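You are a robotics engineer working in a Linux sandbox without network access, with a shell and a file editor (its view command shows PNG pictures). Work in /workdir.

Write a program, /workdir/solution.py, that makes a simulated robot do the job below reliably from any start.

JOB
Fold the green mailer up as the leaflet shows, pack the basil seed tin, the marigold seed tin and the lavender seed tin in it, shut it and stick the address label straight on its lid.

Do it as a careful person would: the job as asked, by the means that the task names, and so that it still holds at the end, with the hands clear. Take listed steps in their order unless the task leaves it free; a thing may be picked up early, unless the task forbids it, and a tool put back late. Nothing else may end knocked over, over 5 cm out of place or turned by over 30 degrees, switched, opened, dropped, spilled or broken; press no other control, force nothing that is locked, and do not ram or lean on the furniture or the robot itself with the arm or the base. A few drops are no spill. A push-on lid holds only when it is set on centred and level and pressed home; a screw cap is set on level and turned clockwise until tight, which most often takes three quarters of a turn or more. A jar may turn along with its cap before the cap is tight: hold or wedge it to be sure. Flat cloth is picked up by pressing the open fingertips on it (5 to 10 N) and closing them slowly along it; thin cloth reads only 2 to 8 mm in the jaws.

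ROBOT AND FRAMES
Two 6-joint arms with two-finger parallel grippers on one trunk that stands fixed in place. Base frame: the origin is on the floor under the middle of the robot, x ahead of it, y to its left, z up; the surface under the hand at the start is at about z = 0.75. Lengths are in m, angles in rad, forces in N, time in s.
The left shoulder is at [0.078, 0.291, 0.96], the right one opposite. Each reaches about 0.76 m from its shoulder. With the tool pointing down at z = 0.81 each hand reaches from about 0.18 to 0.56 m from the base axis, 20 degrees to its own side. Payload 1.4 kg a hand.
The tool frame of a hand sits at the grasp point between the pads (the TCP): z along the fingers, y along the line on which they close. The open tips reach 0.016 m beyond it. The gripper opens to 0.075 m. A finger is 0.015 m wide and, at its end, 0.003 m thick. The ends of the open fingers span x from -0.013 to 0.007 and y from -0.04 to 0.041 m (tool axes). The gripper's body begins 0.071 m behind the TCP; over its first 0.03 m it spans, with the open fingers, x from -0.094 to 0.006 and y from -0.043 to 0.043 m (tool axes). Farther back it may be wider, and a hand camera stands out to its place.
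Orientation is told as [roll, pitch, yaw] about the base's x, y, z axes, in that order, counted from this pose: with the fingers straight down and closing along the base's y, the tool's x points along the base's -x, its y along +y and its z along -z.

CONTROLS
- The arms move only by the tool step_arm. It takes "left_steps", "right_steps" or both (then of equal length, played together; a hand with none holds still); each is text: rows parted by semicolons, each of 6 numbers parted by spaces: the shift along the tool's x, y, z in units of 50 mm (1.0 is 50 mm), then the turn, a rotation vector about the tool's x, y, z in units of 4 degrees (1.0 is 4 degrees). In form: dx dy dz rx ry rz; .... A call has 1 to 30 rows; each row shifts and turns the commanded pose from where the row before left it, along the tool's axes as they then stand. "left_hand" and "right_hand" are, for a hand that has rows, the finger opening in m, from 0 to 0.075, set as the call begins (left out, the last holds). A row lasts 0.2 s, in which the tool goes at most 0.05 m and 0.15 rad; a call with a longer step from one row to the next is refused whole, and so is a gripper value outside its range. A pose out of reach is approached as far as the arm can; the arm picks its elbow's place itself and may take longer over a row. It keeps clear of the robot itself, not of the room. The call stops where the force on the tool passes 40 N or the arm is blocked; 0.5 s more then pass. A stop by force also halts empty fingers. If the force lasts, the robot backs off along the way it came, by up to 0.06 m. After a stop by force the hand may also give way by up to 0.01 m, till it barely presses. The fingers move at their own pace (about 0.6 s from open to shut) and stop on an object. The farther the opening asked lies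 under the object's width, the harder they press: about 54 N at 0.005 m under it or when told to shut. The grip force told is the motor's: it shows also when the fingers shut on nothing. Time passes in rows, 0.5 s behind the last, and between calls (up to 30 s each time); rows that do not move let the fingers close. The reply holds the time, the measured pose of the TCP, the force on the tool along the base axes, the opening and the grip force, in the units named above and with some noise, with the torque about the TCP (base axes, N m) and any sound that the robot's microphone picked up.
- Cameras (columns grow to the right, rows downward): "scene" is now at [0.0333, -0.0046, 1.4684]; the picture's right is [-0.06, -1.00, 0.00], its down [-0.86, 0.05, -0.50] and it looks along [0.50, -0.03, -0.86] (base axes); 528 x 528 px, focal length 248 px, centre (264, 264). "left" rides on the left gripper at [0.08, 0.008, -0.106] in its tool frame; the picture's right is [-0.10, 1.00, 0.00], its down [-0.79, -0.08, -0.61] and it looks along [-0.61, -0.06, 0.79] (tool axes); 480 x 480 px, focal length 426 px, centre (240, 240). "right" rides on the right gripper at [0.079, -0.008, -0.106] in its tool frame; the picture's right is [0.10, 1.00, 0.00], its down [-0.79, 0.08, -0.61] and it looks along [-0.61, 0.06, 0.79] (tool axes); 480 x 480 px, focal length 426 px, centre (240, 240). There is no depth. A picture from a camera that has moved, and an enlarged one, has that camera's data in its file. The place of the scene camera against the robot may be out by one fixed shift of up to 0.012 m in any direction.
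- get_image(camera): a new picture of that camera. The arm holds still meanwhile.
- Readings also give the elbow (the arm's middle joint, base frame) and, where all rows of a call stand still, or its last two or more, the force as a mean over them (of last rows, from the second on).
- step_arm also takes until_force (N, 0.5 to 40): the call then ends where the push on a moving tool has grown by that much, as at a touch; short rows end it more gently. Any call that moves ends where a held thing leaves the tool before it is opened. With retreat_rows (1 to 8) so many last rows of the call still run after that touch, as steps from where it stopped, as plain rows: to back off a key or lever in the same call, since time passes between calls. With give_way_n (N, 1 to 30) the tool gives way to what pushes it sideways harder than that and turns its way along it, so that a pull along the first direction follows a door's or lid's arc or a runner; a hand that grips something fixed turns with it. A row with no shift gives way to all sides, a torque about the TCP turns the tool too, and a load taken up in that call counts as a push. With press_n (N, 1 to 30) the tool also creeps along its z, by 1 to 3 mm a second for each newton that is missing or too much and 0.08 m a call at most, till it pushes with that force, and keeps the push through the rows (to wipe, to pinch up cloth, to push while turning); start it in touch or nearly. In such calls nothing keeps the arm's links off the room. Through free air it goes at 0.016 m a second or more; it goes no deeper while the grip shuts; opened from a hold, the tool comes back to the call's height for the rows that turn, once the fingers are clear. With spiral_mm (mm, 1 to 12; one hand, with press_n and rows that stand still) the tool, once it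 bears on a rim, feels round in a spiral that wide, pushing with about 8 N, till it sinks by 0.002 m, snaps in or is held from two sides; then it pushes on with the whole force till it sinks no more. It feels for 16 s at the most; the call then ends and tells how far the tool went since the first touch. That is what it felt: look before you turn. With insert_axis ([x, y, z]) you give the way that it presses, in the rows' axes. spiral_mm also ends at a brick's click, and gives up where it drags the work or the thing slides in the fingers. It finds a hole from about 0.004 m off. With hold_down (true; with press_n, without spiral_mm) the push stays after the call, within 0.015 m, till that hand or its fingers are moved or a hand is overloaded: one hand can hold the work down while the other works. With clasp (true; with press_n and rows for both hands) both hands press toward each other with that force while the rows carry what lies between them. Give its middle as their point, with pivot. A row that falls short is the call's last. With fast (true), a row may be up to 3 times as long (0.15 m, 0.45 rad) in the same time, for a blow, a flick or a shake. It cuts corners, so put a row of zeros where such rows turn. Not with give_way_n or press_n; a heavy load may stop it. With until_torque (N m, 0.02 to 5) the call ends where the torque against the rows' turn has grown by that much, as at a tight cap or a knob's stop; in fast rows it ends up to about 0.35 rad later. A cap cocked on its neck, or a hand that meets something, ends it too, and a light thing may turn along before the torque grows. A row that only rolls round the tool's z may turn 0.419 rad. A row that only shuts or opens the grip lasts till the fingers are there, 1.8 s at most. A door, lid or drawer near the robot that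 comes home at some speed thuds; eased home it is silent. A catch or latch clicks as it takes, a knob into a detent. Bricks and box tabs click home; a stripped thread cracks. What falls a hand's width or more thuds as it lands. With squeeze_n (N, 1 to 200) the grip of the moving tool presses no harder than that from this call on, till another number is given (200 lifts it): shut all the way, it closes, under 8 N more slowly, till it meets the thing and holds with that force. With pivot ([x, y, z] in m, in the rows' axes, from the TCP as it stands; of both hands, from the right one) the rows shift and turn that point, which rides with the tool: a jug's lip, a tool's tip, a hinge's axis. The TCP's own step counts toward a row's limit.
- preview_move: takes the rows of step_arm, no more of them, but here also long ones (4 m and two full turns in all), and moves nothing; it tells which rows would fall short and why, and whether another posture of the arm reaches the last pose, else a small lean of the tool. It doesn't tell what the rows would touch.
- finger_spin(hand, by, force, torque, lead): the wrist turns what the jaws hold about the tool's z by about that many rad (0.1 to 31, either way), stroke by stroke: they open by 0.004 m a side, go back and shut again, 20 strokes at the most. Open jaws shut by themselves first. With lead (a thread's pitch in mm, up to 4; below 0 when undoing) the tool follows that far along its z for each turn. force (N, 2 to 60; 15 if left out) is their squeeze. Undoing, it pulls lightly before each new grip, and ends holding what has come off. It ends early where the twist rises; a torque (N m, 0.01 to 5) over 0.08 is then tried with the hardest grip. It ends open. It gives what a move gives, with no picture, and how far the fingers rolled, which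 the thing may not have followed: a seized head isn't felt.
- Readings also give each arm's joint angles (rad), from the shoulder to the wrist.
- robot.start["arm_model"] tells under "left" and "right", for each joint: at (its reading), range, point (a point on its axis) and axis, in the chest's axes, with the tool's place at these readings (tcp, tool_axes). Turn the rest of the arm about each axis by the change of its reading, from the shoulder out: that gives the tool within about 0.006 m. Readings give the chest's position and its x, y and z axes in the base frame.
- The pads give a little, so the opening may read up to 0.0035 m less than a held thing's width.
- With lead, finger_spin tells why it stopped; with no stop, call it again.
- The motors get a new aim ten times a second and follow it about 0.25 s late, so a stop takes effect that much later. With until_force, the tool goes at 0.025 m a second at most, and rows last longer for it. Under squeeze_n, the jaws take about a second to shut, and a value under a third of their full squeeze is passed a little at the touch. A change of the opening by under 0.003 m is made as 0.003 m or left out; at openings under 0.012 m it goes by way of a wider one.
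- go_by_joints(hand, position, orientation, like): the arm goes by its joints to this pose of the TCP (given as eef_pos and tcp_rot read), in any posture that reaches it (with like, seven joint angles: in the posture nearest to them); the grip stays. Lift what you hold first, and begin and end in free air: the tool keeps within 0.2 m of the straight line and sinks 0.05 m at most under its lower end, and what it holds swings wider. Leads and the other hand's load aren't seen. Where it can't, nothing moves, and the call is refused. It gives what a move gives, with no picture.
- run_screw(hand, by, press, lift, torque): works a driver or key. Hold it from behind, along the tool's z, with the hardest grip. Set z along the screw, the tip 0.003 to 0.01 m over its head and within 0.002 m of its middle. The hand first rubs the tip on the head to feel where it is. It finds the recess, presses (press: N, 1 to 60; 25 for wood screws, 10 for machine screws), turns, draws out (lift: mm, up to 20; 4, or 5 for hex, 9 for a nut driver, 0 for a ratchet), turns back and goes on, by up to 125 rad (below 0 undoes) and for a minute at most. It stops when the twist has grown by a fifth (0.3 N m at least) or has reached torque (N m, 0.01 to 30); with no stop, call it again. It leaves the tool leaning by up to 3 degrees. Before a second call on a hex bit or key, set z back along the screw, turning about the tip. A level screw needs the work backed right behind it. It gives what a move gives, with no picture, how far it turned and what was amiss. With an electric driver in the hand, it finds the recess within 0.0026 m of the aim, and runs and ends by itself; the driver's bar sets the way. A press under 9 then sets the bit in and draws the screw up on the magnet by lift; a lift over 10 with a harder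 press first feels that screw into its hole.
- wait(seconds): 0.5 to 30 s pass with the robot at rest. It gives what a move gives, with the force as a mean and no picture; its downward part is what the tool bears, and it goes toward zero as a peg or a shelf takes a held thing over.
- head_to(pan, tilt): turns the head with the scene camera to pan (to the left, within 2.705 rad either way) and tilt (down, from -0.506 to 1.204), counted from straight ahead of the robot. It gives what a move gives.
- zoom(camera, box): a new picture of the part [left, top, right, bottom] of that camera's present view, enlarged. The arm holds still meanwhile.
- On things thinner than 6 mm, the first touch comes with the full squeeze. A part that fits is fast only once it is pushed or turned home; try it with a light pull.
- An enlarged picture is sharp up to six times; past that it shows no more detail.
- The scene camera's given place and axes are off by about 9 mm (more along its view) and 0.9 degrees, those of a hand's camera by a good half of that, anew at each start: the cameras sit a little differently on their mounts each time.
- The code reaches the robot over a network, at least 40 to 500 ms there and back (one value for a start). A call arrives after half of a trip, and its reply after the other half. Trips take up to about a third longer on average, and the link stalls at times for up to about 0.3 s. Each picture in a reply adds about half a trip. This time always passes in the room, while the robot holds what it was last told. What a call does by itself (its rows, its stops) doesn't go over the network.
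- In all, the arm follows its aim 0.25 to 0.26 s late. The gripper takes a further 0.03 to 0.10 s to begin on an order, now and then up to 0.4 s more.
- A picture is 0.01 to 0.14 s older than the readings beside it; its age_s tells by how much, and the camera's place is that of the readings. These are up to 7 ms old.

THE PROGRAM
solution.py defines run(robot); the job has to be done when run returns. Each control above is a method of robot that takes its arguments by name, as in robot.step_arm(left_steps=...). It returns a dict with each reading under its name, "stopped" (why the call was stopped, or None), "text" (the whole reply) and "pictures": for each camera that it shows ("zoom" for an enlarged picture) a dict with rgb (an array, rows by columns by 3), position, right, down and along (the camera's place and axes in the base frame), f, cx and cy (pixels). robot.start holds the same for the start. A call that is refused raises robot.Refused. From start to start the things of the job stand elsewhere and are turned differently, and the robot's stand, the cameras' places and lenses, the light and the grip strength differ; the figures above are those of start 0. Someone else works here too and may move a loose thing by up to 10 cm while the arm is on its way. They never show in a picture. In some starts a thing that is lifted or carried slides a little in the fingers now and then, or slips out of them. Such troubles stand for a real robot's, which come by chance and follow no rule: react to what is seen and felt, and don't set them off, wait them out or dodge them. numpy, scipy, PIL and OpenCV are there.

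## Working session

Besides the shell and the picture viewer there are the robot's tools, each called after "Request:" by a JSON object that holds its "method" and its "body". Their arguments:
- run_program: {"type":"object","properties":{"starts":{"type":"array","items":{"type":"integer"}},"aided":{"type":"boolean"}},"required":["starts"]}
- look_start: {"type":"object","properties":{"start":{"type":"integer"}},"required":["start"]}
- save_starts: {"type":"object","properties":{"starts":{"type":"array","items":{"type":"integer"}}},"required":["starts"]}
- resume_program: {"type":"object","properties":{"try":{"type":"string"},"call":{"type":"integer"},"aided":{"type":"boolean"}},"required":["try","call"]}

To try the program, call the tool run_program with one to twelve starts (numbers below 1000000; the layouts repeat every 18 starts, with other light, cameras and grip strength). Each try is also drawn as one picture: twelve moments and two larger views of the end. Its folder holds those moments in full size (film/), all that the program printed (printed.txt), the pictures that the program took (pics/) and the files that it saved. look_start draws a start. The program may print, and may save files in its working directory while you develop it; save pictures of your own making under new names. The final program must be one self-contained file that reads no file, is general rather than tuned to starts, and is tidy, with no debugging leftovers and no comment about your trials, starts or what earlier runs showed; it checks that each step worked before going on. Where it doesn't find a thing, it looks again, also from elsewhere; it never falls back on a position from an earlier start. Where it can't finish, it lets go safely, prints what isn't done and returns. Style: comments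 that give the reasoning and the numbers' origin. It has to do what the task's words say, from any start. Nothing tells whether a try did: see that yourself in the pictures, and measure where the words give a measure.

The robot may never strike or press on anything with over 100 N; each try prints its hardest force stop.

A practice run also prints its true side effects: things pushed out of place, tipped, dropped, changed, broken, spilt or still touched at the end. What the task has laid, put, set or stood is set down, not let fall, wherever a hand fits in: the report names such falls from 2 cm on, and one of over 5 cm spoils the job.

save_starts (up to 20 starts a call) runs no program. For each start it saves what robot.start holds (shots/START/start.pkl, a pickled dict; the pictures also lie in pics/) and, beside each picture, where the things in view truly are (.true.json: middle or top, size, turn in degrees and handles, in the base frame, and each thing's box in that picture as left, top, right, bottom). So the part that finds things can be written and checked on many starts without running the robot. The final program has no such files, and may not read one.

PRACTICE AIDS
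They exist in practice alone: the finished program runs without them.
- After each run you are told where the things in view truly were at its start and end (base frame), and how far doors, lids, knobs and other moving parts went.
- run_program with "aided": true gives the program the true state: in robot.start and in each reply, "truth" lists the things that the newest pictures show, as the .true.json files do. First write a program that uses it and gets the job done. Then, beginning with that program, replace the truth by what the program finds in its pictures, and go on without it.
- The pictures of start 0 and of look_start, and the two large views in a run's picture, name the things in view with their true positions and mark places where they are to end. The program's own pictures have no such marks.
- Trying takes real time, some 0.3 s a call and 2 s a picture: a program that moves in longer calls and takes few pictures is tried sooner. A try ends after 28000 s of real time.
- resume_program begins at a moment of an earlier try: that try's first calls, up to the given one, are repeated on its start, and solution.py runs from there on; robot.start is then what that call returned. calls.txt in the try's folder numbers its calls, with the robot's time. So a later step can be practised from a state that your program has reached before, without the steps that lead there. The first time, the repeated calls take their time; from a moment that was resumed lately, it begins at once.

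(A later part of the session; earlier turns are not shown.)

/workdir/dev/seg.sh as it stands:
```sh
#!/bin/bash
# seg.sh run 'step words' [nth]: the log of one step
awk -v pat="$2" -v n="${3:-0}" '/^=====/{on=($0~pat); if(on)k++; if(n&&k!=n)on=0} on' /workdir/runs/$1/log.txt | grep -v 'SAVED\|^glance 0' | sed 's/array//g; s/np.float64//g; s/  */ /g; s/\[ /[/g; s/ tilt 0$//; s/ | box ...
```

Request:
{"method": "run_program", "body": {"starts": [154,156,159,160], "aided": true}}

```text
start 154: the program ran to its end; ended at 2520 s after 1238 calls; force stops 0; side effects: none; picture: runs/086_start154/film.png
truly, at the start (base frame, m): green mailer middle [0.382, 0.058, 0.751], turned -116.0 degrees; basil seed tin middle [0.402, 0.38, 0.782], turned -88.0 degrees; green mailer inside top [0.385, 0.056, 0.752], turned -116.0 degrees; marigold seed tin middle [0.405, 0.304, 0.782], turned -88.0 degrees; lavender seed tin middle [0.478, 0.383, 0.782], turned -88.0 degrees; address label middle [0.474, -0.32, 0.825], turned -90.0 degrees; green mailer right front ear middle [0.265, -0.003, 0.751], turned to -0.0 degrees (shut 90.0, open 0.0); green mailer right wall top middle [0.32, -0.066, 0.751], turned to 0.0 degrees (shut 90.0, open 0.0); green mailer right outer wall middle [0.332, -0.041, 0.751], turned to -0.0 degrees (shut 90.0, open 0.0); green mailer right inner wall middle [0.308, -0.09, 0.751], turned to 0.0 degrees (shut 90.0, open 0.0); green mailer front wall middle [0.312, 0.093, 0.751], turned to 0.0 degrees (shut 90.0, open 0.0); green mailer right back ear middle [0.403, -0.072, 0.751], turned to 0.0 degrees (shut 90.0, open 0.0); green mailer back wall middle [0.452, 0.023, 0.751], turned to -0.0 degrees (shut 90.0, open 0.0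); seed tin tray middle [0.442, 0.344, 0.765], turned -88.0 degrees; tomato seed tin middle [0.481, 0.307, 0.782], turned -88.0 degrees; green mailer left front ear middle [0.36, 0.188, 0.751], turned to -0.0 degrees (shut 90.0, open 0.0)
truly, at the end (base frame, m): green mailer middle [0.393, 0.0, 0.751], turned -65.0 degrees; basil seed tin middle [0.412, 0.012, 0.76], turned -75.0 degrees; green mailer inside top [0.397, 0.002, 0.752], turned -65.0 degrees; marigold seed tin middle [0.408, -0.04, 0.76], turned -153.0 degrees; lavender seed tin middle [0.372, 0.038, 0.76], turned -143.0 degrees; address label middle [0.405, -0.019, 0.8], turned -66.0 degrees; seed tin tray middle [0.442, 0.344, 0.765], turned -88.0 degrees; tomato seed tin middle [0.481, 0.307, 0.782], turned -88.0 degrees; grey mouse scroll wheel middle [0.417, -0.726, 0.777], turned to 0.0 degrees (shut 0.0, open 360.0); label feeder middle [0.51, -0.32, 0.787], turned -90.0 degrees; grey mouse middle [0.4, -0.75, 0.769], turned 145.0 degrees; calculator zero key middle [0.566, -0.544, 0.766], slid to -0.0 (shut 0.0, open 0.002); calculator point key middle [0.566, -0.568, 0.766], slid to -0.0 (shut 0.0, open 0.002); calculator equals key middle [0.566, -0.592, 0.766], slid to -0.0 (shut 0.0, open 0.002); calculator one key middle [0.587, -0.544, 0.766], slid to -0.0 (shut 0.0, open 0.002); calculator two key middle [0.587, -0.568, 0.766], slid to -0.0 (shut 0.0, open 0.002)
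truly, parts that move: green mailer right front ear turns from 90 (shut) to 0 (open) degrees: -0 at the start, -22.1 to 149.8 on the way, 89.5 at the end; green mailer right wall top turns from 90 (shut) to 0 (open) degrees: 0 at the start, -1.1 to 95.9 on the way, 95.3 at the end; green mailer right outer wall turns from 90 (shut) to 0 (open) degrees: -0 at the start, -0.1 to 90.6 on the way, 89.5 at the end; green mailer right inner wall turns from 90 (shut) to 0 (open) degrees: 0 at the start, -0.2 to 146.6 on the way, 84.5 at the end; green mailer front wall turns from 90 (shut) to 0 (open) degrees: 0 at the start, 0 to 146.9 on the way, 89.2 at the end; green mailer right back ear turns from 90 (shut) to 0 (open) degrees: 0 at the start, -0.7 to 154.5 on the way, 89.5 at the end; green mailer back wall turns from 90 (shut) to 0 (open) degrees: -0 at the start, -0 to 144.5 on the way, 91.2 at the end; green mailer left front ear turns from 90 (shut) to 0 (open) degrees: -0 at the start, -22.1 to 154.1 on the way, 89.5 at the end

start 156: the program ran to its end; ended at 2690 s after 1382 calls; force stops 0; side effects: none; picture: runs/086_start156/film.png
truly, at the start (base frame, m): green mailer middle [0.434, -0.145, 0.751], turned -120.0 degrees; basil seed tin middle [0.475, 0.274, 0.782], turned -94.0 degrees; green mailer inside top [0.438, -0.147, 0.752], turned -120.0 degrees; marigold seed tin middle [0.47, 0.199, 0.782], turned -94.0 degrees; lavender seed tin middle [0.551, 0.27, 0.782], turned -94.0 degrees; address label middle [0.524, -0.47, 0.825], turned -90.0 degrees; green mailer front wall middle [0.366, -0.106, 0.751], turned to 0.0 degrees (shut 90.0, open 0.0); green mailer right front ear middle [0.315, -0.199, 0.751],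 turned to -0.0 degrees (shut 90.0, open 0.0); green mailer right outer wall middle [0.379, -0.241, 0.751], turned to -0.0 degrees (shut 90.0, open 0.0); green mailer right wall top middle [0.366, -0.265, 0.751], turned to 0.0 degrees (shut 90.0, open 0.0); green mailer left front ear middle [0.42, -0.014, 0.751], turned to -0.0 degrees (shut 90.0, open 0.0); green mailer right inner wall middle [0.353, -0.288, 0.751], turned to 0.0 degrees (shut 90.0, open 0.0); green mailer left outer wall middle [0.489, -0.048, 0.751], turned to -0.0 degrees (shut 90.0, open 0.0); green mailer back wall middle [0.503, -0.184, 0.751], turned to -0.0 degrees (shut 90.0, open 0.0); green mailer right back ear middle [0.448, -0.275, 0.751], turned to 0.0 degrees (shut 90.0, open 0.0); green mailer left wall top middle [0.503, -0.024, 0.751], turned to 0.0 degrees (shut 90.0, open 0.0)
truly, at the end (base frame, m): green mailer middle [0.429, 0.033, 0.751], turned -67.0 degrees; basil seed tin middle [0.446, 0.038, 0.76], turned -66.0 degrees; marigold seed tin middle [0.44, -0.011, 0.76], turned -144.0 degrees; lavender seed tin middle [0.408, 0.066, 0.76], turned -136.0 degrees; address label middle [0.439, 0.012, 0.8], turned -67.0 degrees; label feeder middle [0.56, -0.47, 0.787], turned -90.0 degrees; seed tin tray middle [0.511, 0.234, 0.765], turned -94.0 degrees; green mailer left wall top middle [0.395, 0.109, 0.801], turned to 95.2 degrees (shut 90.0, open 0.0)
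truly, parts that move: green mailer front wall turns from 90 (shut) to 0 (open) degrees: 0 at the start, 0 to 145.1 on the way, 89.3 at the end; green mailer right front ear turns from 90 (shut) to 0 (open) degrees: -0 at the start, -16.9 to 149.4 on the way, 89.5 at the end; green mailer right outer wall turns from 90 (shut) to 0 (open) degrees: -0 at the start, -0.1 to 90.6 on the way, 89.5 at the end; green mailer right wall top turns from 90 (shut) to 0 (open) degrees: 0 at the start, -1.3 to 92.5 on the way, 91.6 at the end; green mailer left front ear turns from 90 (shut) to 0 (open) degrees: -0 at the start, -16.9 to 155.8 on the way, 89.5 at the end; green mailer right inner wall turns from 90 (shut) to 0 (open) degrees: 0 at the start, 0 to 146.1 on the way, 88 at the end; green mailer left outer wall turns from 90 (shut) to 0 (open) degrees: -0 at the start, -0.1 to 90.6 on the way, 89.5 at the end; green mailer back wall turns from 90 (shut) to 0 (open) degrees: -0 at the start, -0 to 146 on the way, 91.2 at the end

start 159: the program ran to its end; ended at 2429 s after 1248 calls; force stops 0; side effects: none; picture: runs/086_start159/film.png
truly, at the start (base frame, m): green mailer middle [0.328, -0.122, 0.751], turned -95.0 degrees; basil seed tin middle [0.363, 0.227, 0.782], turned -88.0 degrees; green mailer inside top [0.332, -0.123, 0.752], turned -95.0 degrees; marigold seed tin middle [0.365, 0.151, 0.782], turned -88.0 degrees; lavender seed tin middle [0.439, 0.23, 0.782], turned -88.0 degrees; address label middle [0.424, -0.47, 0.825], turned -90.0 degrees; green mailer front wall middle [0.25, -0.116, 0.751], turned to 0.0 degrees (shut 90.0, open 0.0); green mailer right outer wall middle [0.319, -0.233, 0.751], turned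 to -0.0 degrees (shut 90.0, open 0.0); green mailer right front ear middle [0.243, -0.222, 0.751], turned to -0.0 degrees (shut 90.0, open 0.0); green mailer back wall middle [0.406, -0.129, 0.751], turned to -0.0 degrees (shut 90.0, open 0.0); green mailer right wall top middle [0.317, -0.26, 0.751], turned to 0.0 degrees (shut 90.0, open 0.0); green mailer right back ear middle [0.396, -0.235, 0.751], turned to 0.0 degrees (shut 90.0, open 0.0); green mailer left outer wall middle [0.337, -0.012, 0.751], turned to -0.0 degrees (shut 90.0, open 0.0); green mailer right inner wall middle [0.314, -0.287, 0.751], turned to 0.0 degrees (shut 90.0, open 0.0); green mailer left front ear middle [0.26, -0.01, 0.751], turned to -0.0 degrees (shut 90.0, open 0.0); green mailer left wall top middle [0.339, 0.015, 0.751], turned to 0.0 degrees (shut 90.0, open 0.0)
truly, at the end (base frame, m): green mailer middle [0.423, -0.015, 0.751], turned -67.0 degrees; basil seed tin middle [0.433, -0.012, 0.76], turned -54.0 degrees; marigold seed tin middle [0.434, -0.057, 0.76], turned -123.0 degrees; lavender seed tin middle [0.4, 0.022, 0.76], turned -125.0 degrees; address label middle [0.432, -0.034, 0.8], turned -67.0 degrees; label feeder middle [0.46, -0.47, 0.787], turned -90.0 degrees; seed tin tray middle [0.402, 0.19, 0.765], turned -88.0 degrees; tomato seed tin middle [0.441, 0.154, 0.782], turned -88.0 degrees; label roll middle [0.575, 0.35, 0.772], turned 180.0 degrees; laminating pouch middle [0.575, 0.52, 0.751], turned -92.0 degrees; calculator zero key middle [0.516, -0.694, 0.766], slid to -0.0 (shut 0.0, open 0.002); calculator point key middle [0.516, -0.718, 0.766], slid to -0.0 (shut 0.0, open 0.002)
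truly, parts that move: green mailer front wall turns from 90 (shut) to 0 (open) degrees: 0 at the start, 0 to 147.1 on the way, 89.1 at the end; green mailer right outer wall turns from 90 (shut) to 0 (open) degrees: -0 at the start, -0.1 to 90.6 on the way, 89.5 at the end; green mailer right front ear turns from 90 (shut) to 0 (open) degrees: -0 at the start, -22.8 to 151.6 on the way, 89.5 at the end; green mailer back wall turns from 90 (shut) to 0 (open) degrees: -0 at the start, -0 to 143.7 on the way, 91.3 at the end; green mailer right wall top turns from 90 (shut) to 0 (open) degrees: 0 at the start, -1.2 to 95.9 on the way, 95.3 at the end; green mailer right back ear turns from 90 (shut) to 0 (open) degrees: 0 at the start, -0.8 to 152.9 on the way, 89.5 at the end; green mailer left outer wall turns from 90 (shut) to 0 (open) degrees: -0 at the start, -0.1 to 90.6 on the way, 89.5 at the end; green mailer right inner wall turns from 90 (shut) to 0 (open) degrees: 0 at the start, 0 to 144.1 on the way, 84.6 at the end
While trying to pack the basil tin: the basil tin is not seen where it was

start 160: the program ran to its end; ended at 2780 s after 1528 calls; force stops 0; side effects: none; picture: runs/086_start160/film.png
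truly, at the start (base frame, m): green mailer middle [0.442, -0.103, 0.751], turned -85.0 degrees; basil seed tin middle [0.479, 0.248, 0.782], turned -92.0 degrees; green mailer inside top [0.446, -0.103, 0.752], turned -85.0 degrees; marigold seed tin middle [0.476, 0.172, 0.782], turned -92.0 degrees; lavender seed tin middle [0.555, 0.245, 0.782], turned -92.0 degrees; address label middle [0.513, -0.475, 0.825], turned -90.0 degrees; green mailer front wall middle [0.364, -0.109, 0.751], turned to 0.0 degrees (shut 90.0, open 0.0); green mailer right front ear middle [0.374, -0.215, 0.751], turned to -0.0 degrees (shut 90.0, open 0.0); green mailer left front ear middle [0.357, -0.003, 0.751], turned to -0.0 degrees (shut 90.0, open 0.0); green mailer right outer wall middle [0.451, -0.213, 0.751], turned to -0.0 degrees (shut 90.0, open 0.0); green mailer right wall top middle [0.453, -0.241, 0.751], turned to 0.0 degrees (shut 90.0, open 0.0); green mailer right inner wall middle [0.455, -0.267, 0.751], turned to 0.0 degrees (shut 90.0, open 0.0); green mailer left outer wall middle [0.433, 0.008, 0.751], turned to -0.0 degrees (shut 90.0, open 0.0); green mailer left wall top middle [0.431, 0.035, 0.751], turned to 0.0 degrees (shut 90.0, open 0.0); green mailer back wall middle [0.52, -0.097, 0.751], turned to -0.0 degrees (shut 90.0, open 0.0); green mailer right back ear middle [0.527, -0.203, 0.751], turned to 0.0 degrees (shut 90.0, open 0.0)
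truly, at the end (base frame, m): green mailer middle [0.458, 0.014, 0.751], turned -77.0 degrees; basil seed tin middle [0.476, 0.021, 0.76], turned -71.0 degrees; green mailer inside top [0.462, 0.015, 0.752], turned -77.0 degrees; marigold seed tin middle [0.461, -0.029, 0.76], turned -152.0 degrees; lavender seed tin middle [0.446, 0.056, 0.76], turned -143.0 degrees; address label middle [0.469, -0.003, 0.8], turned -76.0 degrees; label feeder middle [0.548, -0.475, 0.787], turned -90.0 degrees
truly, parts that move: green mailer front wall turns from 90 (shut) to 0 (open) degrees: 0 at the start, 0 to 147 on the way, 89.7 at the end; green mailer right front ear turns from 90 (shut) to 0 (open) degrees: -0 at the start, -22.4 to 151 on the way, 89.5 at the end; green mailer left front ear turns from 90 (shut) to 0 (open) degrees: -0 at the start, -22.4 to 150.3 on the way, 89.5 at the end; green mailer right outer wall turns from 90 (shut) to 0 (open) degrees: -0 at the start, -0.1 to 90.6 on the way, 89.5 at the end; green mailer right wall top turns from 90 (shut) to 0 (open) degrees: 0 at the start, -1.1 to 96.1 on the way, 95.6 at the end; green mailer right inner wall turns from 90 (shut) to 0 (open) degrees: 0 at the start, -0.2 to 151.7 on the way, 84.4 at the end; green mailer left outer wall turns from 90 (shut) to 0 (open) degrees: -0 at the start, -0.1 to 90.6 on the way, 89.5 at the end; green mailer left wall top turns from 90 (shut) to 0 (open) degrees: 0 at the start, -0.5 to 96.2 on the way, 95 at the end
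While trying to pack the lavender tin: the lavender tin is nowhere to be seen
While trying to shut the lid: the lid did not follow
```

```bash
cd /workdir; cat dev/rep.sh; dev/rep.sh 086 | cut -c1-900
```

```text
#!/bin/bash
# short report of a run: rep.sh 078
cd /workdir; for d in runs/$1_*; do echo "## $d"; grep -h '^=====\|^look\|TROUBLE\|^OFF\|^WRONG\|^gauge\|SAYS\|GAVE' $d/log.txt | python3 -c "
import sys,re
last={};o=''
for l in sys.stdin:
    l=l.rstrip()
    if l.startswith('====='):
        t=''.join(w[:3] for w in l[6:].split() if w not in('fold','the','in','up','over','on'))
        if t!=last.get('t'): o+='\n'+t+':'
        else: o+=' *'
        last['t']=t
    elif l.startswith('look'):
        a=dict(re.findall(r'(\w+)=(-?\d+)',l)); b=re.search(r'box \[ *(-?\d+) +(-?\d+)\] (-?\d+)',l)
        o+=' '+' '.join(k+'='+v for k,v in a.items() if abs(int(v)-int(last.get(k,0)))>2); last.update({k:v for k,v in a.items() if abs(int(v)-int(last.get(k,0)))>2})
        if b and (max(abs(int(b[1])),abs(int(b[2])))>4 or abs(int(b[3]))>2): o+=' [%s %s %s]'%b.groups()
    else: o+=' <'+re.sub(r' R p=.*','',l).strip().replace('approached as far as the arm can','')[:150]+'>'
print(re.sub(' +',' ',o).strip().replace('\n',' | '))
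"; tail -n 3 $d/printed.txt 2>/dev/null | grep -i 'error\|Traceback'; done
## runs/086_start154
<gauge [ 5. -2.6 -0.3] edge 277.0298585666245 tray [ -6. -4. -15.] label [4. 1. 0.] 271s>  | frowal: front=88 Rfe=-9 Lfe=-9 | bacwal: * back=80 lid=-37 tuck=7 | rigfroear: * * front=79 Rfe=89 | rigbacear: back=77 * back=68 Rbe=88 | leffroear: * Lfe=92 | lefbacear: * Lbe=90 | creriginnwal: * Ri=87 | rolrigsidwal: <SAYS 641 stopped in row 3 (right hand): the held thing left the tool; the commanded pose is now the measured one> <SAYS 676 heard: click, click> front=88 back=87 Ro=89 Rt=89 Ri=90 | crelefinnwal: Li=87 | rollefsidwal: <SAYS 806 stopped in row 5 (left hand): the arm was blocked (hand on something outside); the commanded pose is now the measured one> Lfe=89 Lo=52 Lt=36 Li=80 * <SAYS 874 heard: click, click> Lo=89 Lt=88 Li=92 | lefwin: <OFF [-1. 2. 0.] Rw 0(+14) Lw 0(+12)> * back=91 lid=-16 tuck=10 Lw=95 | rigwin: Rt=95 Ri=85 Rw=93 | tuc: * lid=-37 tuck=72 Lt=96 Li=84 | pacbastin: 
## runs/086_start156
<gauge [4.4 4.1 0.6] edge 322.4147762244067 tray [ -4. -5. -15.] label [-1. -0. 0.] 264s>  | frowal: front=86 Rfe=-5 Lfe=-5 | bacwal: * back=80 lid=-40 tuck=5 Rbe=-7 Lbe=-7 | rigfroear: * front=78 Rfe=89 | rigbacear: back=77 * back=70 Rbe=91 | leffroear: * Lfe=87 | lefbacear: * Lbe=93 | creriginnwal: * Ri=87 | rolrigsidwal: <SAYS 626 stopped in row 3 (right hand): the held thing left the tool; the commanded pose is now the measured one> <SAYS 628 stopped in row 3 (right hand): the held thing left the tool; the commanded pose is now the measured one> <SAYS 662 heard: click, click> front=87 back=87 lid=-46 Ro=89 Rt=89 Ri=90 | crelefinnwal: * Li=86 | rollefsidwal: <SAYS 780 stopped in row 3 (left hand): the held thing left the tool; the commanded pose is now the measured one>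 <SAYS 812 stopped in row 5 (left hand): the arm was blocked (hand on something outside); the commanded pose is now t
## runs/086_start159
<gauge [2.4 2.9 0.4] edge 225.3622588589114 tray [ -1. -1. -15.] label [-2. 1. 0.] 268s>  | frowal: * <SAYS 184 stopped in row 3 (right hand): the held thing left the tool; the commanded pose is now the measured one> front=88 Rfe=-10 Lfe=-10 | bacwal: * back=79 lid=-36 tuck=5 | rigfroear: * front=80 Rfe=90 | rigbacear: back=68 Rbe=86 | leffroear: * Lfe=89 | lefbacear: Lbe=85 | creriginnwal: * Ri=86 | rolrigsidwal: <SAYS 615 stopped in row 3 (right hand): the held thing left the tool; the commanded pose is now the measured one> <SAYS 617 stopped in row 3 (right hand): the held thing left the tool; the commanded pose is now the measured one> <SAYS 651 heard: click, click> front=88 back=87 lid=-44 Rbe=89 Ro=89 Rt=88 Ri=91 | crelefinnwal: * Li=85 | rollefsidwal: <SAYS 767 stopped in row 3 (left hand): the held thing left the tool; the commanded pose is now the measured one> <SAYS 800 stopped
## runs/086_start160
<gauge [ 3.4 -3.6 -0.5] edge 324.36363321755397 tray [ -4. -2. -15.] label [3. 2. 0.] 260s>  | frowal: front=88 Rfe=-9 Lfe=-9 | bacwal: * back=79 lid=-35 tuck=6 | rigfroear: * front=79 Rfe=87 | rigbacear: back=76 * back=68 Rbe=85 | leffroear: * Lfe=89 | lefbacear: * Lbe=89 | creriginnwal: Ri=90 | rolrigsidwal: <SAYS 615 stopped in row 3 (right hand): the held thing left the tool; the commanded pose is now the measured one> <SAYS 617 stopped in row 3 (right hand): the held thing left the tool; the commanded pose is now the measured one> <SAYS 651 heard: click, click> front=88 back=87 Rbe=89 Ro=89 Rt=87 | crelefinnwal: * Li=54 * Li=87 | rollefsidwal: <SAYS 802 stopped in row 2 (left hand): the held thing left the tool; the commanded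 pose is now the measured one> <SAYS 836 stopped in row 5 (left hand): the arm was blocked (hand on something outside); the commanded pose is now the measured o
```

```bash
cd /workdir && for s in 154 156 159 160; do echo "## $s"; grep -h '^opened\|^swung\|^f12\|click\|^wing\|INJECT' runs/086_start$s/log.txt | sed 's/  */ /g; s/\[ /[/g; s/ tilt 0$//; s/rot=[01] //g; s/ w=[0-9.]*//g' | cut -c1-175; grep -A12 '^wing' runs/086_start$s/log.txt | grep '^look' | grep -o '[LR]w=[0-9]*' | tr '\n' ' '; echo; done
```

```text
## 154
opened R p=[109 -17 28] lag=[1 5 1] F=[-4 1 -1] | Rt=45 | box [0 -2] -1 tilt 1
swung R p=[80 9 47] lag=[-2 -1 2] F=[-4 1 2] | Rt=51 Lo=2 | box [0 -2] -1 tilt 2
f12 R p=[82 7 36] lag=[-3 1 3] F=[-5 -1 13] | Rt=55 Ri=124 Lo=-0 | box [0 -2] -1
 SAYS 676 heard: click, click
opened L p=[-110 -11 29] lag=[0 -1 0] F=[4 2 -2] | Lt=40 Li=132 | box [-1 0] -1
swung L p=[-80 9 50] lag=[2 -1 -1] F=[4 1 1] | Lt=42 Li=130 | box [-1 0] -1
f12 L p=[-79 5 34] lag=[1 3 6] F=[4 -1 13] | Lt=64 Li=112 | box [-2 0] -1
opened L p=[-111 -11 29] lag=[1 -1 0] F=[2 2 -1] | Lt=53 | box [0 -1] -0
swung L p=[-80 10 49] lag=[2 -2 -1] F=[3 0 2] | Lt=56 | box [0 -1] -0
f12 L p=[-79 6 32] lag=[1 2 7] F=[4 0 15] | Lt=87 Li=93 | box [0 -1] -0
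 SAYS 874 heard: click, click
wing 157 L p=[-52 47 111] lag=[0 0 0] F=[-1 -2 0] R p=[33 71 171] lag=[-1 -11 2] rot=3 F=[1 0 6] | lid=-13 tuck=12 Lw=158 | box [1 -5] -0
wing 157 R p=[53 44 111] lag=[0 0 0] F=[2 -3 0] L p=[-33 65 171] lag=[1 -5 3] rot=2 F=[1 1 5] | tuck=7 Rw=155 | box [0 -4] -2
Lw=95 Rw=93 Lw=95 Rw=92 Lw=95 
## 156
opened R p=[110 -13 28] lag=[0 1 0] F=[-3 1 -2] | Rt=47 Lo=2 | box [1 1] 1 tilt 2
swung R p=[79 12 52] lag=[-1 -4 -3] rot=3 F=[-4 3 -2] | Rt=53 Ri=126 Lo=4 | box [3 5] 3 tilt 5
f12 R p=[80 5 35] lag=[-2 3 5] rot=3 F=[-4 1 12] | Rt=56 Ri=123 Lo=-0 | box [4 4] 3
 SAYS 662 heard: click, click
opened L p=[-109 -13 28] lag=[0 1 0] F=[4 3 -2] | Lt=39 Li=131 | box [-1 -1] -0
swung L p=[-80 7 46] lag=[2 1 2] F=[3 1 0] | Lt=44 Li=130 | box [-2 0] -0 tilt 2
f12 L p=[-81 3 33] lag=[3 5 6] F=[4 -1 15] | Lt=74 Li=103 | box [-3 0] -0
opened L p=[-111 -12 28] lag=[2 -1 0] F=[3 3 -2] | Lt=52 | box [-1 1] -0
swung L p=[-80 9 48] lag=[2 -1 0] F=[3 1 3] | Rt=91 Ri=89 Lt=56 Li=124 | box [0 0] -0
f12 L p=[-80 5 33] lag=[1 3 7] F=[3 -2 13] | Lt=88 Li=92 | box [0 0] -0
 SAYS 877 heard: click, click
INJECT overfold
INJECT overfold
wing 157 L p=[-48 53 112] lag=[-1 0 -1] F=[1 -2 0] R p=[33 68 172] lag=[-1 -8 1] rot=2 F=[-1 1 5] | tuck=10 Lw=172 | box [1 -2] 1
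wing 83 L p=[-74 31 112] lag=[0 0 0] F=[1 1 0] R p=[32 69 172] lag=[0 -9 1] rot=2 F=[-1 0 6] | Lw=84 | box [0 -1] -0
wing 94 L p=[-80 33 113] lag=[-1 -1 -2] F=[-1 0 1] R p=[32 66 173] lag=[0 -6 0] F=[0 0 7] | Lw=93 | box [0 -2] -0
wing 157 R p=[55 48 110] lag=[-2 -1 1] F=[0 -1 -2] L p=[-34 69 171] lag=[2 -9 2] rot=2 F=[0 1 5] | Rw=157 | box [-1 -3] -1
INJECT miss
INJECT miss
Lw=103 Lw=84 Lw=93 Lw=93 Rw=93 Lw=93 Rw=93 Lw=93 
## 159
opened R p=[109 -13 28] lag=[1 1 0] F=[-4 2 -1] | Rt=46 | box [0 -1] 0
swung R p=[78 9 49] lag=[0 -1 0] F=[-5 1 0] | Rt=53 Ri=126 Lo=3 | box [0 1] 1 tilt 3
f12 R p=[79 7 37] lag=[-1 2 3] F=[-4 0 12] | Rt=56 Ri=124 Lo=-0 | box [1 2] 1
 SAYS 651 heard: click, click
opened L p=[-109 -12 29] lag=[0 0 0] F=[3 3 0] | Lt=40 Li=131 | box [-1 1] -0 tilt 1
swung L p=[-80 11 50] lag=[2 -3 -2] F=[3 1 0] | Lt=45 Li=129 | box [-2 1] -0 tilt 2
f12 L p=[-80 4 31] lag=[1 4 9] F=[5 1 13] | Lt=52 Li=124 | box [-2 1] -0
opened L p=[-111 -12 26] lag=[2 0 2] F=[4 4 -2] | Lt=54 | box [-1 1] 0 tilt 2
swung L p=[-80 7 47] lag=[2 1 2] F=[3 0 0] | Li=124 | box [-2 1] 0 tilt 3
f12 L p=[-80 3 29] lag=[2 5 11] F=[4 -1 12] | Lt=86 Li=94 | box [-2 1] 0
 SAYS 866 heard: click, click
wing 157 L p=[-51 45 112] lag=[-2 0 -1] F=[0 -1 1] R p=[34 67 173] lag=[-2 -7 1] rot=2 F=[0 1 6] | Lw=157 | box [1 -2] 1
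wing 157 R p=[53 42 110] lag=[0 2 1] F=[1 0 -1] L p=[-32 66 170] lag=[0 -6 3] F=[0 1 6] | Rw=152 | box [3 -4] 1
Lw=94 Rw=90 Lw=94 
## 160
opened R p=[109 -13 28] lag=[1 0 0] F=[-2 2 -1] | Rt=43 Ri=129 | box [0 0] 0
swung R p=[80 11 50] lag=[-2 -3 -2] F=[-4 0 0] | Rt=53 Ri=126 Lo=4 | box [1 3] 1 tilt 4
f12 R p=[81 7 36] lag=[-3 1 4] F=[-3 2 11] | Lo=-0 | box [1 3] 1
 SAYS 651 heard: click, click
opened L p=[-110 -14 26] lag=[0 2 3] F=[5 2 0] | Lt=40 Li=131 | box [-1 0] -0
swung L p=[-81 10 51] lag=[3 -2 -2] F=[2 -1 1] | | box [-3 0] -1
f12 L p=[-79 7 34] lag=[1 1 6] F=[4 -1 14] | Lt=68 Li=106 | box [-3 0] -1
opened L p=[-111 -12 31] lag=[1 -1 -3] F=[3 2 -1] | Lt=54 Li=124 | box [-1 1] -0 tilt 1
swung L p=[-80 7 45] lag=[2 1 4] F=[3 0 0] | Lt=55 | box [-1 1] -0 tilt 1
 SAYS 902 heard: click, click
f12 L p=[-80 3 32] lag=[2 5 7] F=[3 0 14] | Lt=88 Li=92 | box [-1 1] -1
INJECT overfold
INJECT overfold
wing 157 L p=[-48 50 111] lag=[-1 0 0] F=[0 -1 1] R p=[34 62 172] lag=[-2 -2 1] F=[1 0 6] | tuck=4 Lw=172 | box [0 -2] -0
wing 83 L p=[-74 29 112] lag=[-1 0 -1] F=[0 0 0] R p=[32 66 172] lag=[0 -6 1] rot=2 F=[-1 -1 6] | Lw=84 | box [0 -2] -0
wing 94 L p=[-80 29 112] lag=[-1 0 -1] F=[-1 2 0] R p=[34 62 169] lag=[-2 -2 5] F=[0 0 5] | Lw=92 | box [0 -2] -1
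wing 157 R p=[53 46 111] lag=[0 0 0] F=[1 -1 0] L p=[-32 69 175] lag=[0 -9 -2] rot=3 F=[1 1 7] | Rw=155 | box [-2 -3] -1
INJECT miss
INJECT miss
Lw=103 Lw=84 Lw=92 Lw=92 Rw=92 Lw=92 
```

```bash
cd /workdir && dev/rep.sh 086 | sed 's/<SAYS [0-9]* stopped in row . ([a-z]* hand): the held thing left[^>]*>//g' | sed 's/.*| tuc:/tuc:/' | cut -c1-900; for s in 154 156 159 160; do echo "## $s"; grep -h '^f[123]' runs/086_start$s/log.txt | grep ' R p' | cut -c1-3 | tr '\n' ' '; echo;  W=150 dev/seg.sh 086_start$s 'shut' | sed 's/[LR][oti]=[0-9]* //g; s/[LR][fb]e=[0-9]* //g; s/ w=[0-9.]* | *$//' | grep -v '^way\|^ \[m\|^pinched\|^slid\|^seen' | tail -n +4 | head -$([ $s = 154 -o $s = 159 ] && echo 22 || echo 48); done
```

```text
## runs/086_start154
tuc: * lid=-37 tuck=72 Lt=96 Li=84 | pacbastin:  | pacmartin:  | paclavtin: <OFF [-2. 2. 0.] Lw 95(+4)> | shulid: * lid=91 tuck=89 | stilab:  | prelabflalid:
## runs/086_start156
tuc: <OFF [1. 1. 0.] Rw 93(+4)> * lid=-34 tuck=72 <OFF [0. 1. 0.] Rw 93(+3)> | pacbastin: <OFF [0. 1. 0.] Rw 93(+3)> | pacmartin:  | paclavtin:  | shulid: * lid=52 tuck=58 <OFF [ 2. -0. -0.] Lw 93(+7)> * lid=91 tuck=88 | stilab:  | prelabflalid:
## runs/086_start159
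tuc: lid=-39 tuck=73 Lt=96 Li=84 <OFF [-1. 1. -0.] Lw 94(+4)> | pacbastin: <TROUBLE the basil tin is not seen where it was> <OFF [-1. 1. -0.] Lw 94(+5)> * <OFF [-1. 1. -0.] Lw 94(+5)> | pacmartin: <OFF [-1. 1. -0.] Lw 94(+5)> | paclavtin:  | shulid: * lid=91 tuck=88 | stilab:  | prelabflalid:
## runs/086_start160
tuc: lid=-34 tuck=72 | pacbastin:  | pacmartin:  | paclavtin: <TROUBLE the lavender tin is nowhere to be seen> *  | shulid: * front=91 lid=52 tuck=58 Rt=95 Ri=85 <OFF [1. 0. 1.] lid 52(+37) tuck 58(+33)> | stilab: <OFF [ 1. -0. 1.] Rw 92(-3)> | shulid: <TROUBLE the lid did not follow> tuck=72 <OFF [ 1. -0. 0.] tuck 72(-14) Lw 92(+5)> * lid=55 tuck=58 <OFF [ 0. -1. 1.] Lw 92(+4)> * lid=92 tuck=88 <OFF [-1. -0. 0.] lid 92(-35)> *  | prelabflalid:
## 154
f12 f20 f26 f32 
===== shut the lid
place [398. -6. 25.] 1.00
w62 L p=[-3 -19 121] lag=[-1 -3 -1] F=[-3 -1 0] w=62.7 | lid=31
w52 L p=[-3 -18 119] lag=[-1 0 -1] F=[-2 -1 0] w=52.8 | lid=35
w43 L p=[-3 -18 117] lag=[-1 2 0] F=[-2 -1 0] w=44.2 | lid=38 tuck=76
w40 L p=[-6 -13 112] lag=[1 -2 2] F=[2 1 1] w=39.4 | tuck=100
w35 L p=[-6 -13 110] lag=[2 0 2] F=[2 1 0] w=35.5 | tuck=106
w31 L p=[-6 -12 108] lag=[2 2 3] F=[1 0 2] w=29.8 | lid=41 tuck=116
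w27 L p=[-6 -11 107] lag=[2 2 2] F=[2 -1 3] w=25.9 | tuck=124
wedge L p=[-6 -12 108] lag=[-1 1 -1] F=[-1 -1 1] w=26.2 R p=[74 -43 48] lag=[0 2 2] F=[1 -2 18] w=0.0 | tuck=122
left L p=[-6 -12 109] lag=[-1 1 -2] F=[-2 0 0]
w27 L p=[-6 -19 100] lag=[-1 1 -1] F=[2 0 2] w=26.2 | lid=47
w27 L p=[-6 -25 88] lag=[-1 1 0] F=[0 -2 2] w=26.2 | lid=56 tuck=120
w27 L p=[-5 -28 76] lag=[-1 1 1] F=[0 0 3] w=26.2 | lid=65
w27 L p=[-6 -32 66] lag=[0 1 0] F=[1 -1 1] w=26.2 | lid=72 tuck=119 | box [-1 4] 0
in L p=[-6 -32 66] lag=[0 1 0] F=[1 -1 1] w=26.2 | | box [-1 4] 0
w34 L p=[-4 -31 73] lag=[0 -3 -4] F=[-1 0 -1] w=34.2 | lid=67 tuck=102 | box [-2 6] -1
w42 L p=[-5 -38 72] lag=[0 -2 -1] F=[0 1 1] w=42.2 | lid=70 | box [-2 6] 0
w52 L p=[-4 -46 71] lag=[0 0 0] F=[-3 0 2] w=52.2 | lid=73 | box [-2 4] 0
w60 L p=[-4 -51 64] lag=[0 -1 0] F=[-3 0 1] w=60.5 | lid=79 tuck=98 | box [-2 4] 0
w60 L p=[-4 -56 55] lag=[-1 2 -1] F=[-1 1 3] w=60.2 | lid=86 tuck=93 | box [-2 4] 0
pressed L p=[-9 -57 46] lag=[5 4 8] F=[1 -1 13] w=60.2 | lid=91 tuck=89 | box [-2 3] 0
## 156
f12 f20 f26 f32 
look | front=89 back=89 lid=-34 tuck=72 Rw=93 Lw=93
===== shut the lid
INJECT miss
place [431. 31. 23.] 0.99
w62 L p=[-3 -19 121] lag=[-1 -3 0] F=[-2 -1 -1] w=62.3 | lid=33 | box [-3 -1] 0
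w52 L p=[-3 -18 120] lag=[-1 0 -1] F=[-3 -2 0] w=52.5 | lid=35 | box [-3 -1] 0
w43 L p=[-3 -15 118] lag=[-1 -1 -2] F=[-1 -2 0] w=42.7 | tuck=80 | box [-3 -1] 0
w43 L p=[-4 -10 113] lag=[-1 -6 3] F=[0 -1 1] w=42.7 | tuck=97 | box [-3 -1] 0
w43 L p=[-3 -11 113] lag=[-1 -5 3] F=[0 0 0] w=42.7 | | box [-3 -1] 0
w43 L p=[-3 -12 115] lag=[-2 -4 1] F=[2 1 0] w=42.7 | tuck=95 | box [-3 -1] 0
w43 L p=[-2 -13 115] lag=[-2 -3 1] F=[1 1 -1] w=42.7 | tuck=93 | box [-3 -1] 0
wedge L p=[-1 -10 114] lag=[-1 -3 1] F=[-3 -1 1] w=42.7 R p=[74 -42 49] lag=[0 1 1] F=[1 -1 18] w=0.0 | tuck=97 | box [-3 -1] 0
left L p=[-1 -10 114] lag=[-1 -4 2] F=[-4 -1 0]
w43 L p=[-2 -17 109] lag=[-1 -3 -2] F=[2 2 0] w=42.7 | lid=40
w43 L p=[-2 -25 98] lag=[0 -3 -2] F=[2 1 1] w=42.7 | back=91 lid=49
w43 L p=[-2 -31 84] lag=[0 -2 0] F=[1 0 1] w=42.7 | lid=59
w43 L p=[-2 -35 72] lag=[0 -1 -1] F=[2 0 1] w=42.7 | lid=66
in L p=[-2 -35 72] lag=[0 -1 -1] F=[2 0 1]
w43 L p=[-2 -39 74] lag=[-3 -1 -3] F=[-2 1 0] w=42.7 | tuck=91
w42 L p=[-3 -41 70] lag=[-1 1 1] F=[-2 -1 1] w=41.6 | lid=70 tuck=78
w52 L p=[-3 -43 71] lag=[-1 -3 0] F=[-2 0 1] w=51.8 | tuck=72
w60 L p=[-4 -48 67] lag=[-1 -4 -2] F=[-1 0 2] w=59.8 | lid=77
w60 L p=[-3 -53 57] lag=[-2 0 -3] F=[-1 1 3] w=59.8 | lid=84 tuck=68 | box [-3 -3] 0
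pressed L p=[-6 -54 51] lag=[1 0 3] F=[0 0 16] w=59.8 | front=92 lid=87 tuck=54 | box [-3 -3] 0
look | front=91 back=91 lid=52 tuck=58 Rw=93 Lw=93
OFF [2. -0. -0.] Lw 93(+7)
===== shut the lid
place [426. 30. 23.] 0.98
w62 L p=[-4 -39 93] lag=[0 -1 0] F=[-3 -1 0] w=61.9 | tuck=72
w52 L p=[-5 -37 92] lag=[1 1 1] F=[-3 -1 0] w=51.8 | lid=56
w43 L p=[-5 -35 91] lag=[0 2 1] F=[-2 -1 0] w=44.8 | lid=58
w40 L p=[-5 -28 89] lag=[0 -2 0] F=[2 0 0] w=38.1 | tuck=97
w35 L p=[-5 -28 86] lag=[1 0 2] F=[3 0 0] w=34.3 | lid=61 tuck=102
w31 L p=[-5 -27 87] lag=[1 1 1] F=[1 -1 1] w=30.4 | tuck=110
w27 L p=[-5 -27 83] lag=[1 3 4] F=[0 -1 2] w=26.6 | lid=63 tuck=117
wedge L p=[-5 -28 80] lag=[0 1 3] F=[-2 -1 0] w=26.6 R p=[74 -43 49] lag=[0 1 1] F=[2 -1 19] w=0.0 | lid=65
left L p=[-5 -28 80] lag=[0 2 3] F=[-2 -2 0]
w27 L p=[-7 -28 76] lag=[1 -1 0] F=[0 -1 2] w=26.6 | lid=67 tuck=114 | box [-4 5] 1
w27 L p=[-7 -31 65] lag=[1 -1 -1] F=[0 -2 1] w=26.6 | lid=74 tuck=111 | box [-4 8] 0
in L p=[-7 -31 65] lag=[1 -1 -1] F=[0 -2 1] w=26.6 | | box [-4 9] 1
w34 L p=[-2 -34 69] lag=[-3 0 0] F=[0 0 -1] w=34.7 | lid=72 tuck=101 | box [-4 10] 0
w42 L p=[-4 -38 72] lag=[0 -1 -1] F=[-1 1 -1] w=41.6 | | box [-4 10] 0
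w52 L p=[-4 -44 71] lag=[-1 -2 0] F=[-2 -1 0] w=51.8 | lid=75 | box [-4 9] 1
w60 L p=[-4 -51 65] lag=[-1 -1 0] F=[-2 -1 0] w=59.8 | lid=81 tuck=97 | box [-4 9] 1
w60 L p=[-3 -55 55] lag=[-2 2 -1] F=[0 0 1] w=59.8 | front=90 lid=87 tuck=92 | box [-4 9] 1
pressed L p=[-7 -56 47] lag=[3 3 7] F=[1 0 15] w=59.8 | lid=91 tuck=88 | box [-4 8] 1
nearly shut 90 fault 0 tracker front=89 back=89 lid=92 tuck=109 Rw=94 Lw=93
look | front=90 back=91 lid=91 tuck=88 Rw=93 Lw=93
## 159
f12 f20 f26 f32 
===== shut the lid
place [437. -8. 21.] 0.88
w62 L p=[-4 -19 121] lag=[0 -3 -1] F=[-1 -1 0] w=62.4 | lid=33
w52 L p=[-4 -18 119] lag=[0 0 0] F=[-3 -1 0] w=52.5 | lid=35
w43 L p=[-2 -15 117] lag=[-3 -1 -1] F=[-1 -1 1] w=43.7 | lid=37 tuck=78
w40 L p=[-6 -12 113] lag=[2 -3 1] F=[3 2 1] w=39.9 | tuck=99
w35 L p=[-7 -12 110] lag=[2 -1 2] F=[3 0 0] w=35.9 | lid=38 tuck=107
w31 L p=[-8 -11 107] lag=[3 0 3] F=[2 0 2] w=29.4 | lid=40 tuck=118
w27 L p=[-8 -6 108] lag=[3 -3 2] F=[2 0 1] w=26.9 | lid=37 tuck=130
wedge L p=[-8 -6 107] lag=[0 1 1] F=[-2 -1 1] w=26.9 R p=[75 -41 49] lag=[-2 0 1] F=[1 1 18]
left L p=[-8 -6 107] lag=[0 1 0] F=[-2 0 -1] w=27.1 | back=91
w27 L p=[-8 -12 100] lag=[0 0 0] F=[2 0 1] w=26.9 | lid=44
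w27 L p=[-8 -18 90] lag=[0 -1 0] F=[1 1 0] w=27.1 | lid=52
w27 L p=[-8 -23 80] lag=[0 -1 0] F=[-1 -1 2] w=27.1 | lid=59
w27 L p=[-8 -25 69] lag=[0 -1 0] F=[0 0 2] w=27.1 | lid=67
in L p=[-8 -25 69] lag=[0 -1 0] F=[0 0 2]
w34 L p=[-4 -30 74] lag=[-1 -4 -5] F=[-2 0 1] w=34.2 | lid=62 tuck=116 | box [3 -3] 1
w42 L p=[-3 -38 72] lag=[-1 -2 -1] F=[1 0 -1] w=42.4 | lid=67 tuck=103 | box [3 -3] 1
w52 L p=[-4 -47 71] lag=[0 0 0] F=[-2 0 2] w=52.5 | lid=70 | box [3 -7] 2
w60 L p=[-4 -52 64] lag=[0 0 0] F=[-2 -1 0] w=60.7 | lid=77 tuck=100 | box [3 -8] 2
w60 L p=[-3 -57 55] lag=[-1 4 -1] F=[0 1 3] w=60.5 | lid=85 tuck=94 | box [2 -9] 3
pressed L p=[-12 -59 44] lag=[7 6 10] rot=2 F=[2 -1 13] w=60.5 | lid=91 tuck=89 | box [0 -10] 3
## 160
f12 f20 f26 f32 
look | front=89 back=89 lid=-34 tuck=72 Rw=92 Lw=92
===== shut the lid
INJECT miss
place [437. 6. 24.] 0.89
w62 L p=[-6 -21 120] lag=[2 -1 0] F=[-2 -2 0] w=62.0 | lid=34 Ri=85
w52 L p=[-6 -19 120] lag=[2 1 -1] F=[-2 -2 1] w=53.2 | lid=36
w43 L p=[-6 -16 117] lag=[1 0 -1] F=[-3 -2 1] w=43.5 | lid=37 tuck=78
w43 L p=[-5 -13 114] lag=[1 -3 2] F=[2 2 0] w=43.5 | tuck=94
w43 L p=[-6 -14 116] lag=[1 -2 0] F=[0 0 -1] w=43.5 | lid=36 tuck=90
w43 L p=[-6 -14 118] lag=[2 -2 -2] F=[-2 0 -1] w=43.5 | tuck=87
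w43 L p=[-6 -15 118] lag=[2 -1 -2] F=[2 2 1]
wedge L p=[-8 -12 117] lag=[2 -3 1] F=[3 1 0] w=43.5 R p=[73 -42 47] lag=[0 1 3] F=[0 1 18]
left L p=[-8 -11 117] lag=[2 -3 1] F=[3 1 1]
w43 L p=[-9 -20 110] lag=[2 -2 -1] F=[3 2 1] w=43.5 | lid=41 tuck=89
w43 L p=[-9 -28 98] lag=[2 -2 0] F=[2 1 1] w=43.5 | lid=50
w43 L p=[-8 -35 86] lag=[2 -1 0] F=[2 1 1] w=43.5 | lid=58
w43 L p=[-8 -39 73] lag=[2 0 1] F=[1 0 2] w=43.5 | lid=67 tuck=87
in L p=[-8 -39 73] lag=[2 0 1] F=[1 0 2]
w43 L p=[-6 -40 72] lag=[1 1 -1] F=[-3 0 1]
w42 L p=[-7 -39 72] lag=[2 0 -1] F=[-3 0 1] w=39.8 | lid=69 tuck=82
w52 L p=[-5 -42 72] lag=[1 -4 -1] F=[-3 -2 1] w=51.7 | tuck=72
w60 L p=[-5 -48 67] lag=[1 -4 -2] F=[-2 -1 1] w=59.7 | lid=77
w60 L p=[-4 -53 57] lag=[0 -1 -3] F=[-1 0 3] w=59.7 | lid=85 tuck=67
pressed L p=[-7 -54 51] lag=[2 0 3] F=[0 0 15] w=59.7 | front=92 lid=87 tuck=53
nearly shut 89.0 fault 323 tracker front=89 back=89 lid=92 tuck=113 Rw=92 Lw=91
look | front=91 back=91 lid=52 tuck=58 Rw=92 Lw=92
OFF [1. 0. 1.] lid 52(+37) tuck 58(+33)
===== shut the lid
place [423. -0. 20.] 0.60
w62 L p=[-7 -40 89] lag=[3 -2 1] F=[-2 -1 1] w=63.0 | tuck=72
w52 L p=[-7 -38 89] lag=[3 1 0] F=[-2 -2 0] w=53.0 | lid=57
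w43 L p=[-6 -37 88] lag=[2 2 0] F=[-2 -2 0] w=44.5 | lid=60 Rw=94
w40 L p=[-6 -31 87] lag=[2 -1 -1] F=[3 -1 -1] w=40.8 | tuck=92
w35 L p=[-7 -32 85] lag=[2 3 0] F=[2 -1 0] w=34.0 | lid=62 tuck=97
w31 L p=[-7 -31 82] lag=[3 4 2] F=[0 -2 1] w=31.2 | lid=64 tuck=104
w27 L p=[-7 -29 81] lag=[3 4 2] F=[1 -3 2] w=27.2 | tuck=113
wedge L p=[-7 -33 82] lag=[0 4 0] F=[3 0 0] w=27.2 R p=[75 -42 49] lag=[-1 1 1] F=[1 1 18] w=0.0 | lid=66 tuck=105
left L p=[-8 -33 81] lag=[1 4 0] F=[3 0 0] w=27.2 | tuck=101 Rw=92 | box [-1 3] -1
w27 L p=[-8 -30 80] lag=[1 0 -3] F=[0 -1 3] w=27.2 | tuck=99 | box [-2 8] -2
w27 L p=[-5 -30 79] lag=[-2 -4 -14] rot=2 F=[-1 -2 8] w=27.8 | | box [-2 9] -2
TROUBLE the lid did not follow R p=[115 -42 114] lag=[-2 0 2] F=[-1 0 -1] w=0.0 L p=[-5 -30 79] lag=[-2 -4 -14] rot=2 F=[-1 -2 8] w=27.8 | | box [-2 9
look | front=91 back=91 lid=54 tuck=72 Rw=92 Lw=92
OFF [1. -0. 0.] tuck 72(-14) Lw 92(+5)
===== shut the lid
place [440. 7. 16.] 0.31 [452. -2. 22.] 0.91
w62 L p=[-7 -39 93] lag=[3 -1 0] F=[-2 -1 0]
w52 L p=[-8 -37 92] lag=[4 1 0] F=[-1 -1 0] w=53.5 | lid=56
w43 L p=[-7 -33 92] lag=[2 0 -1] F=[-3 -2 1] w=43.5 | tuck=79
```

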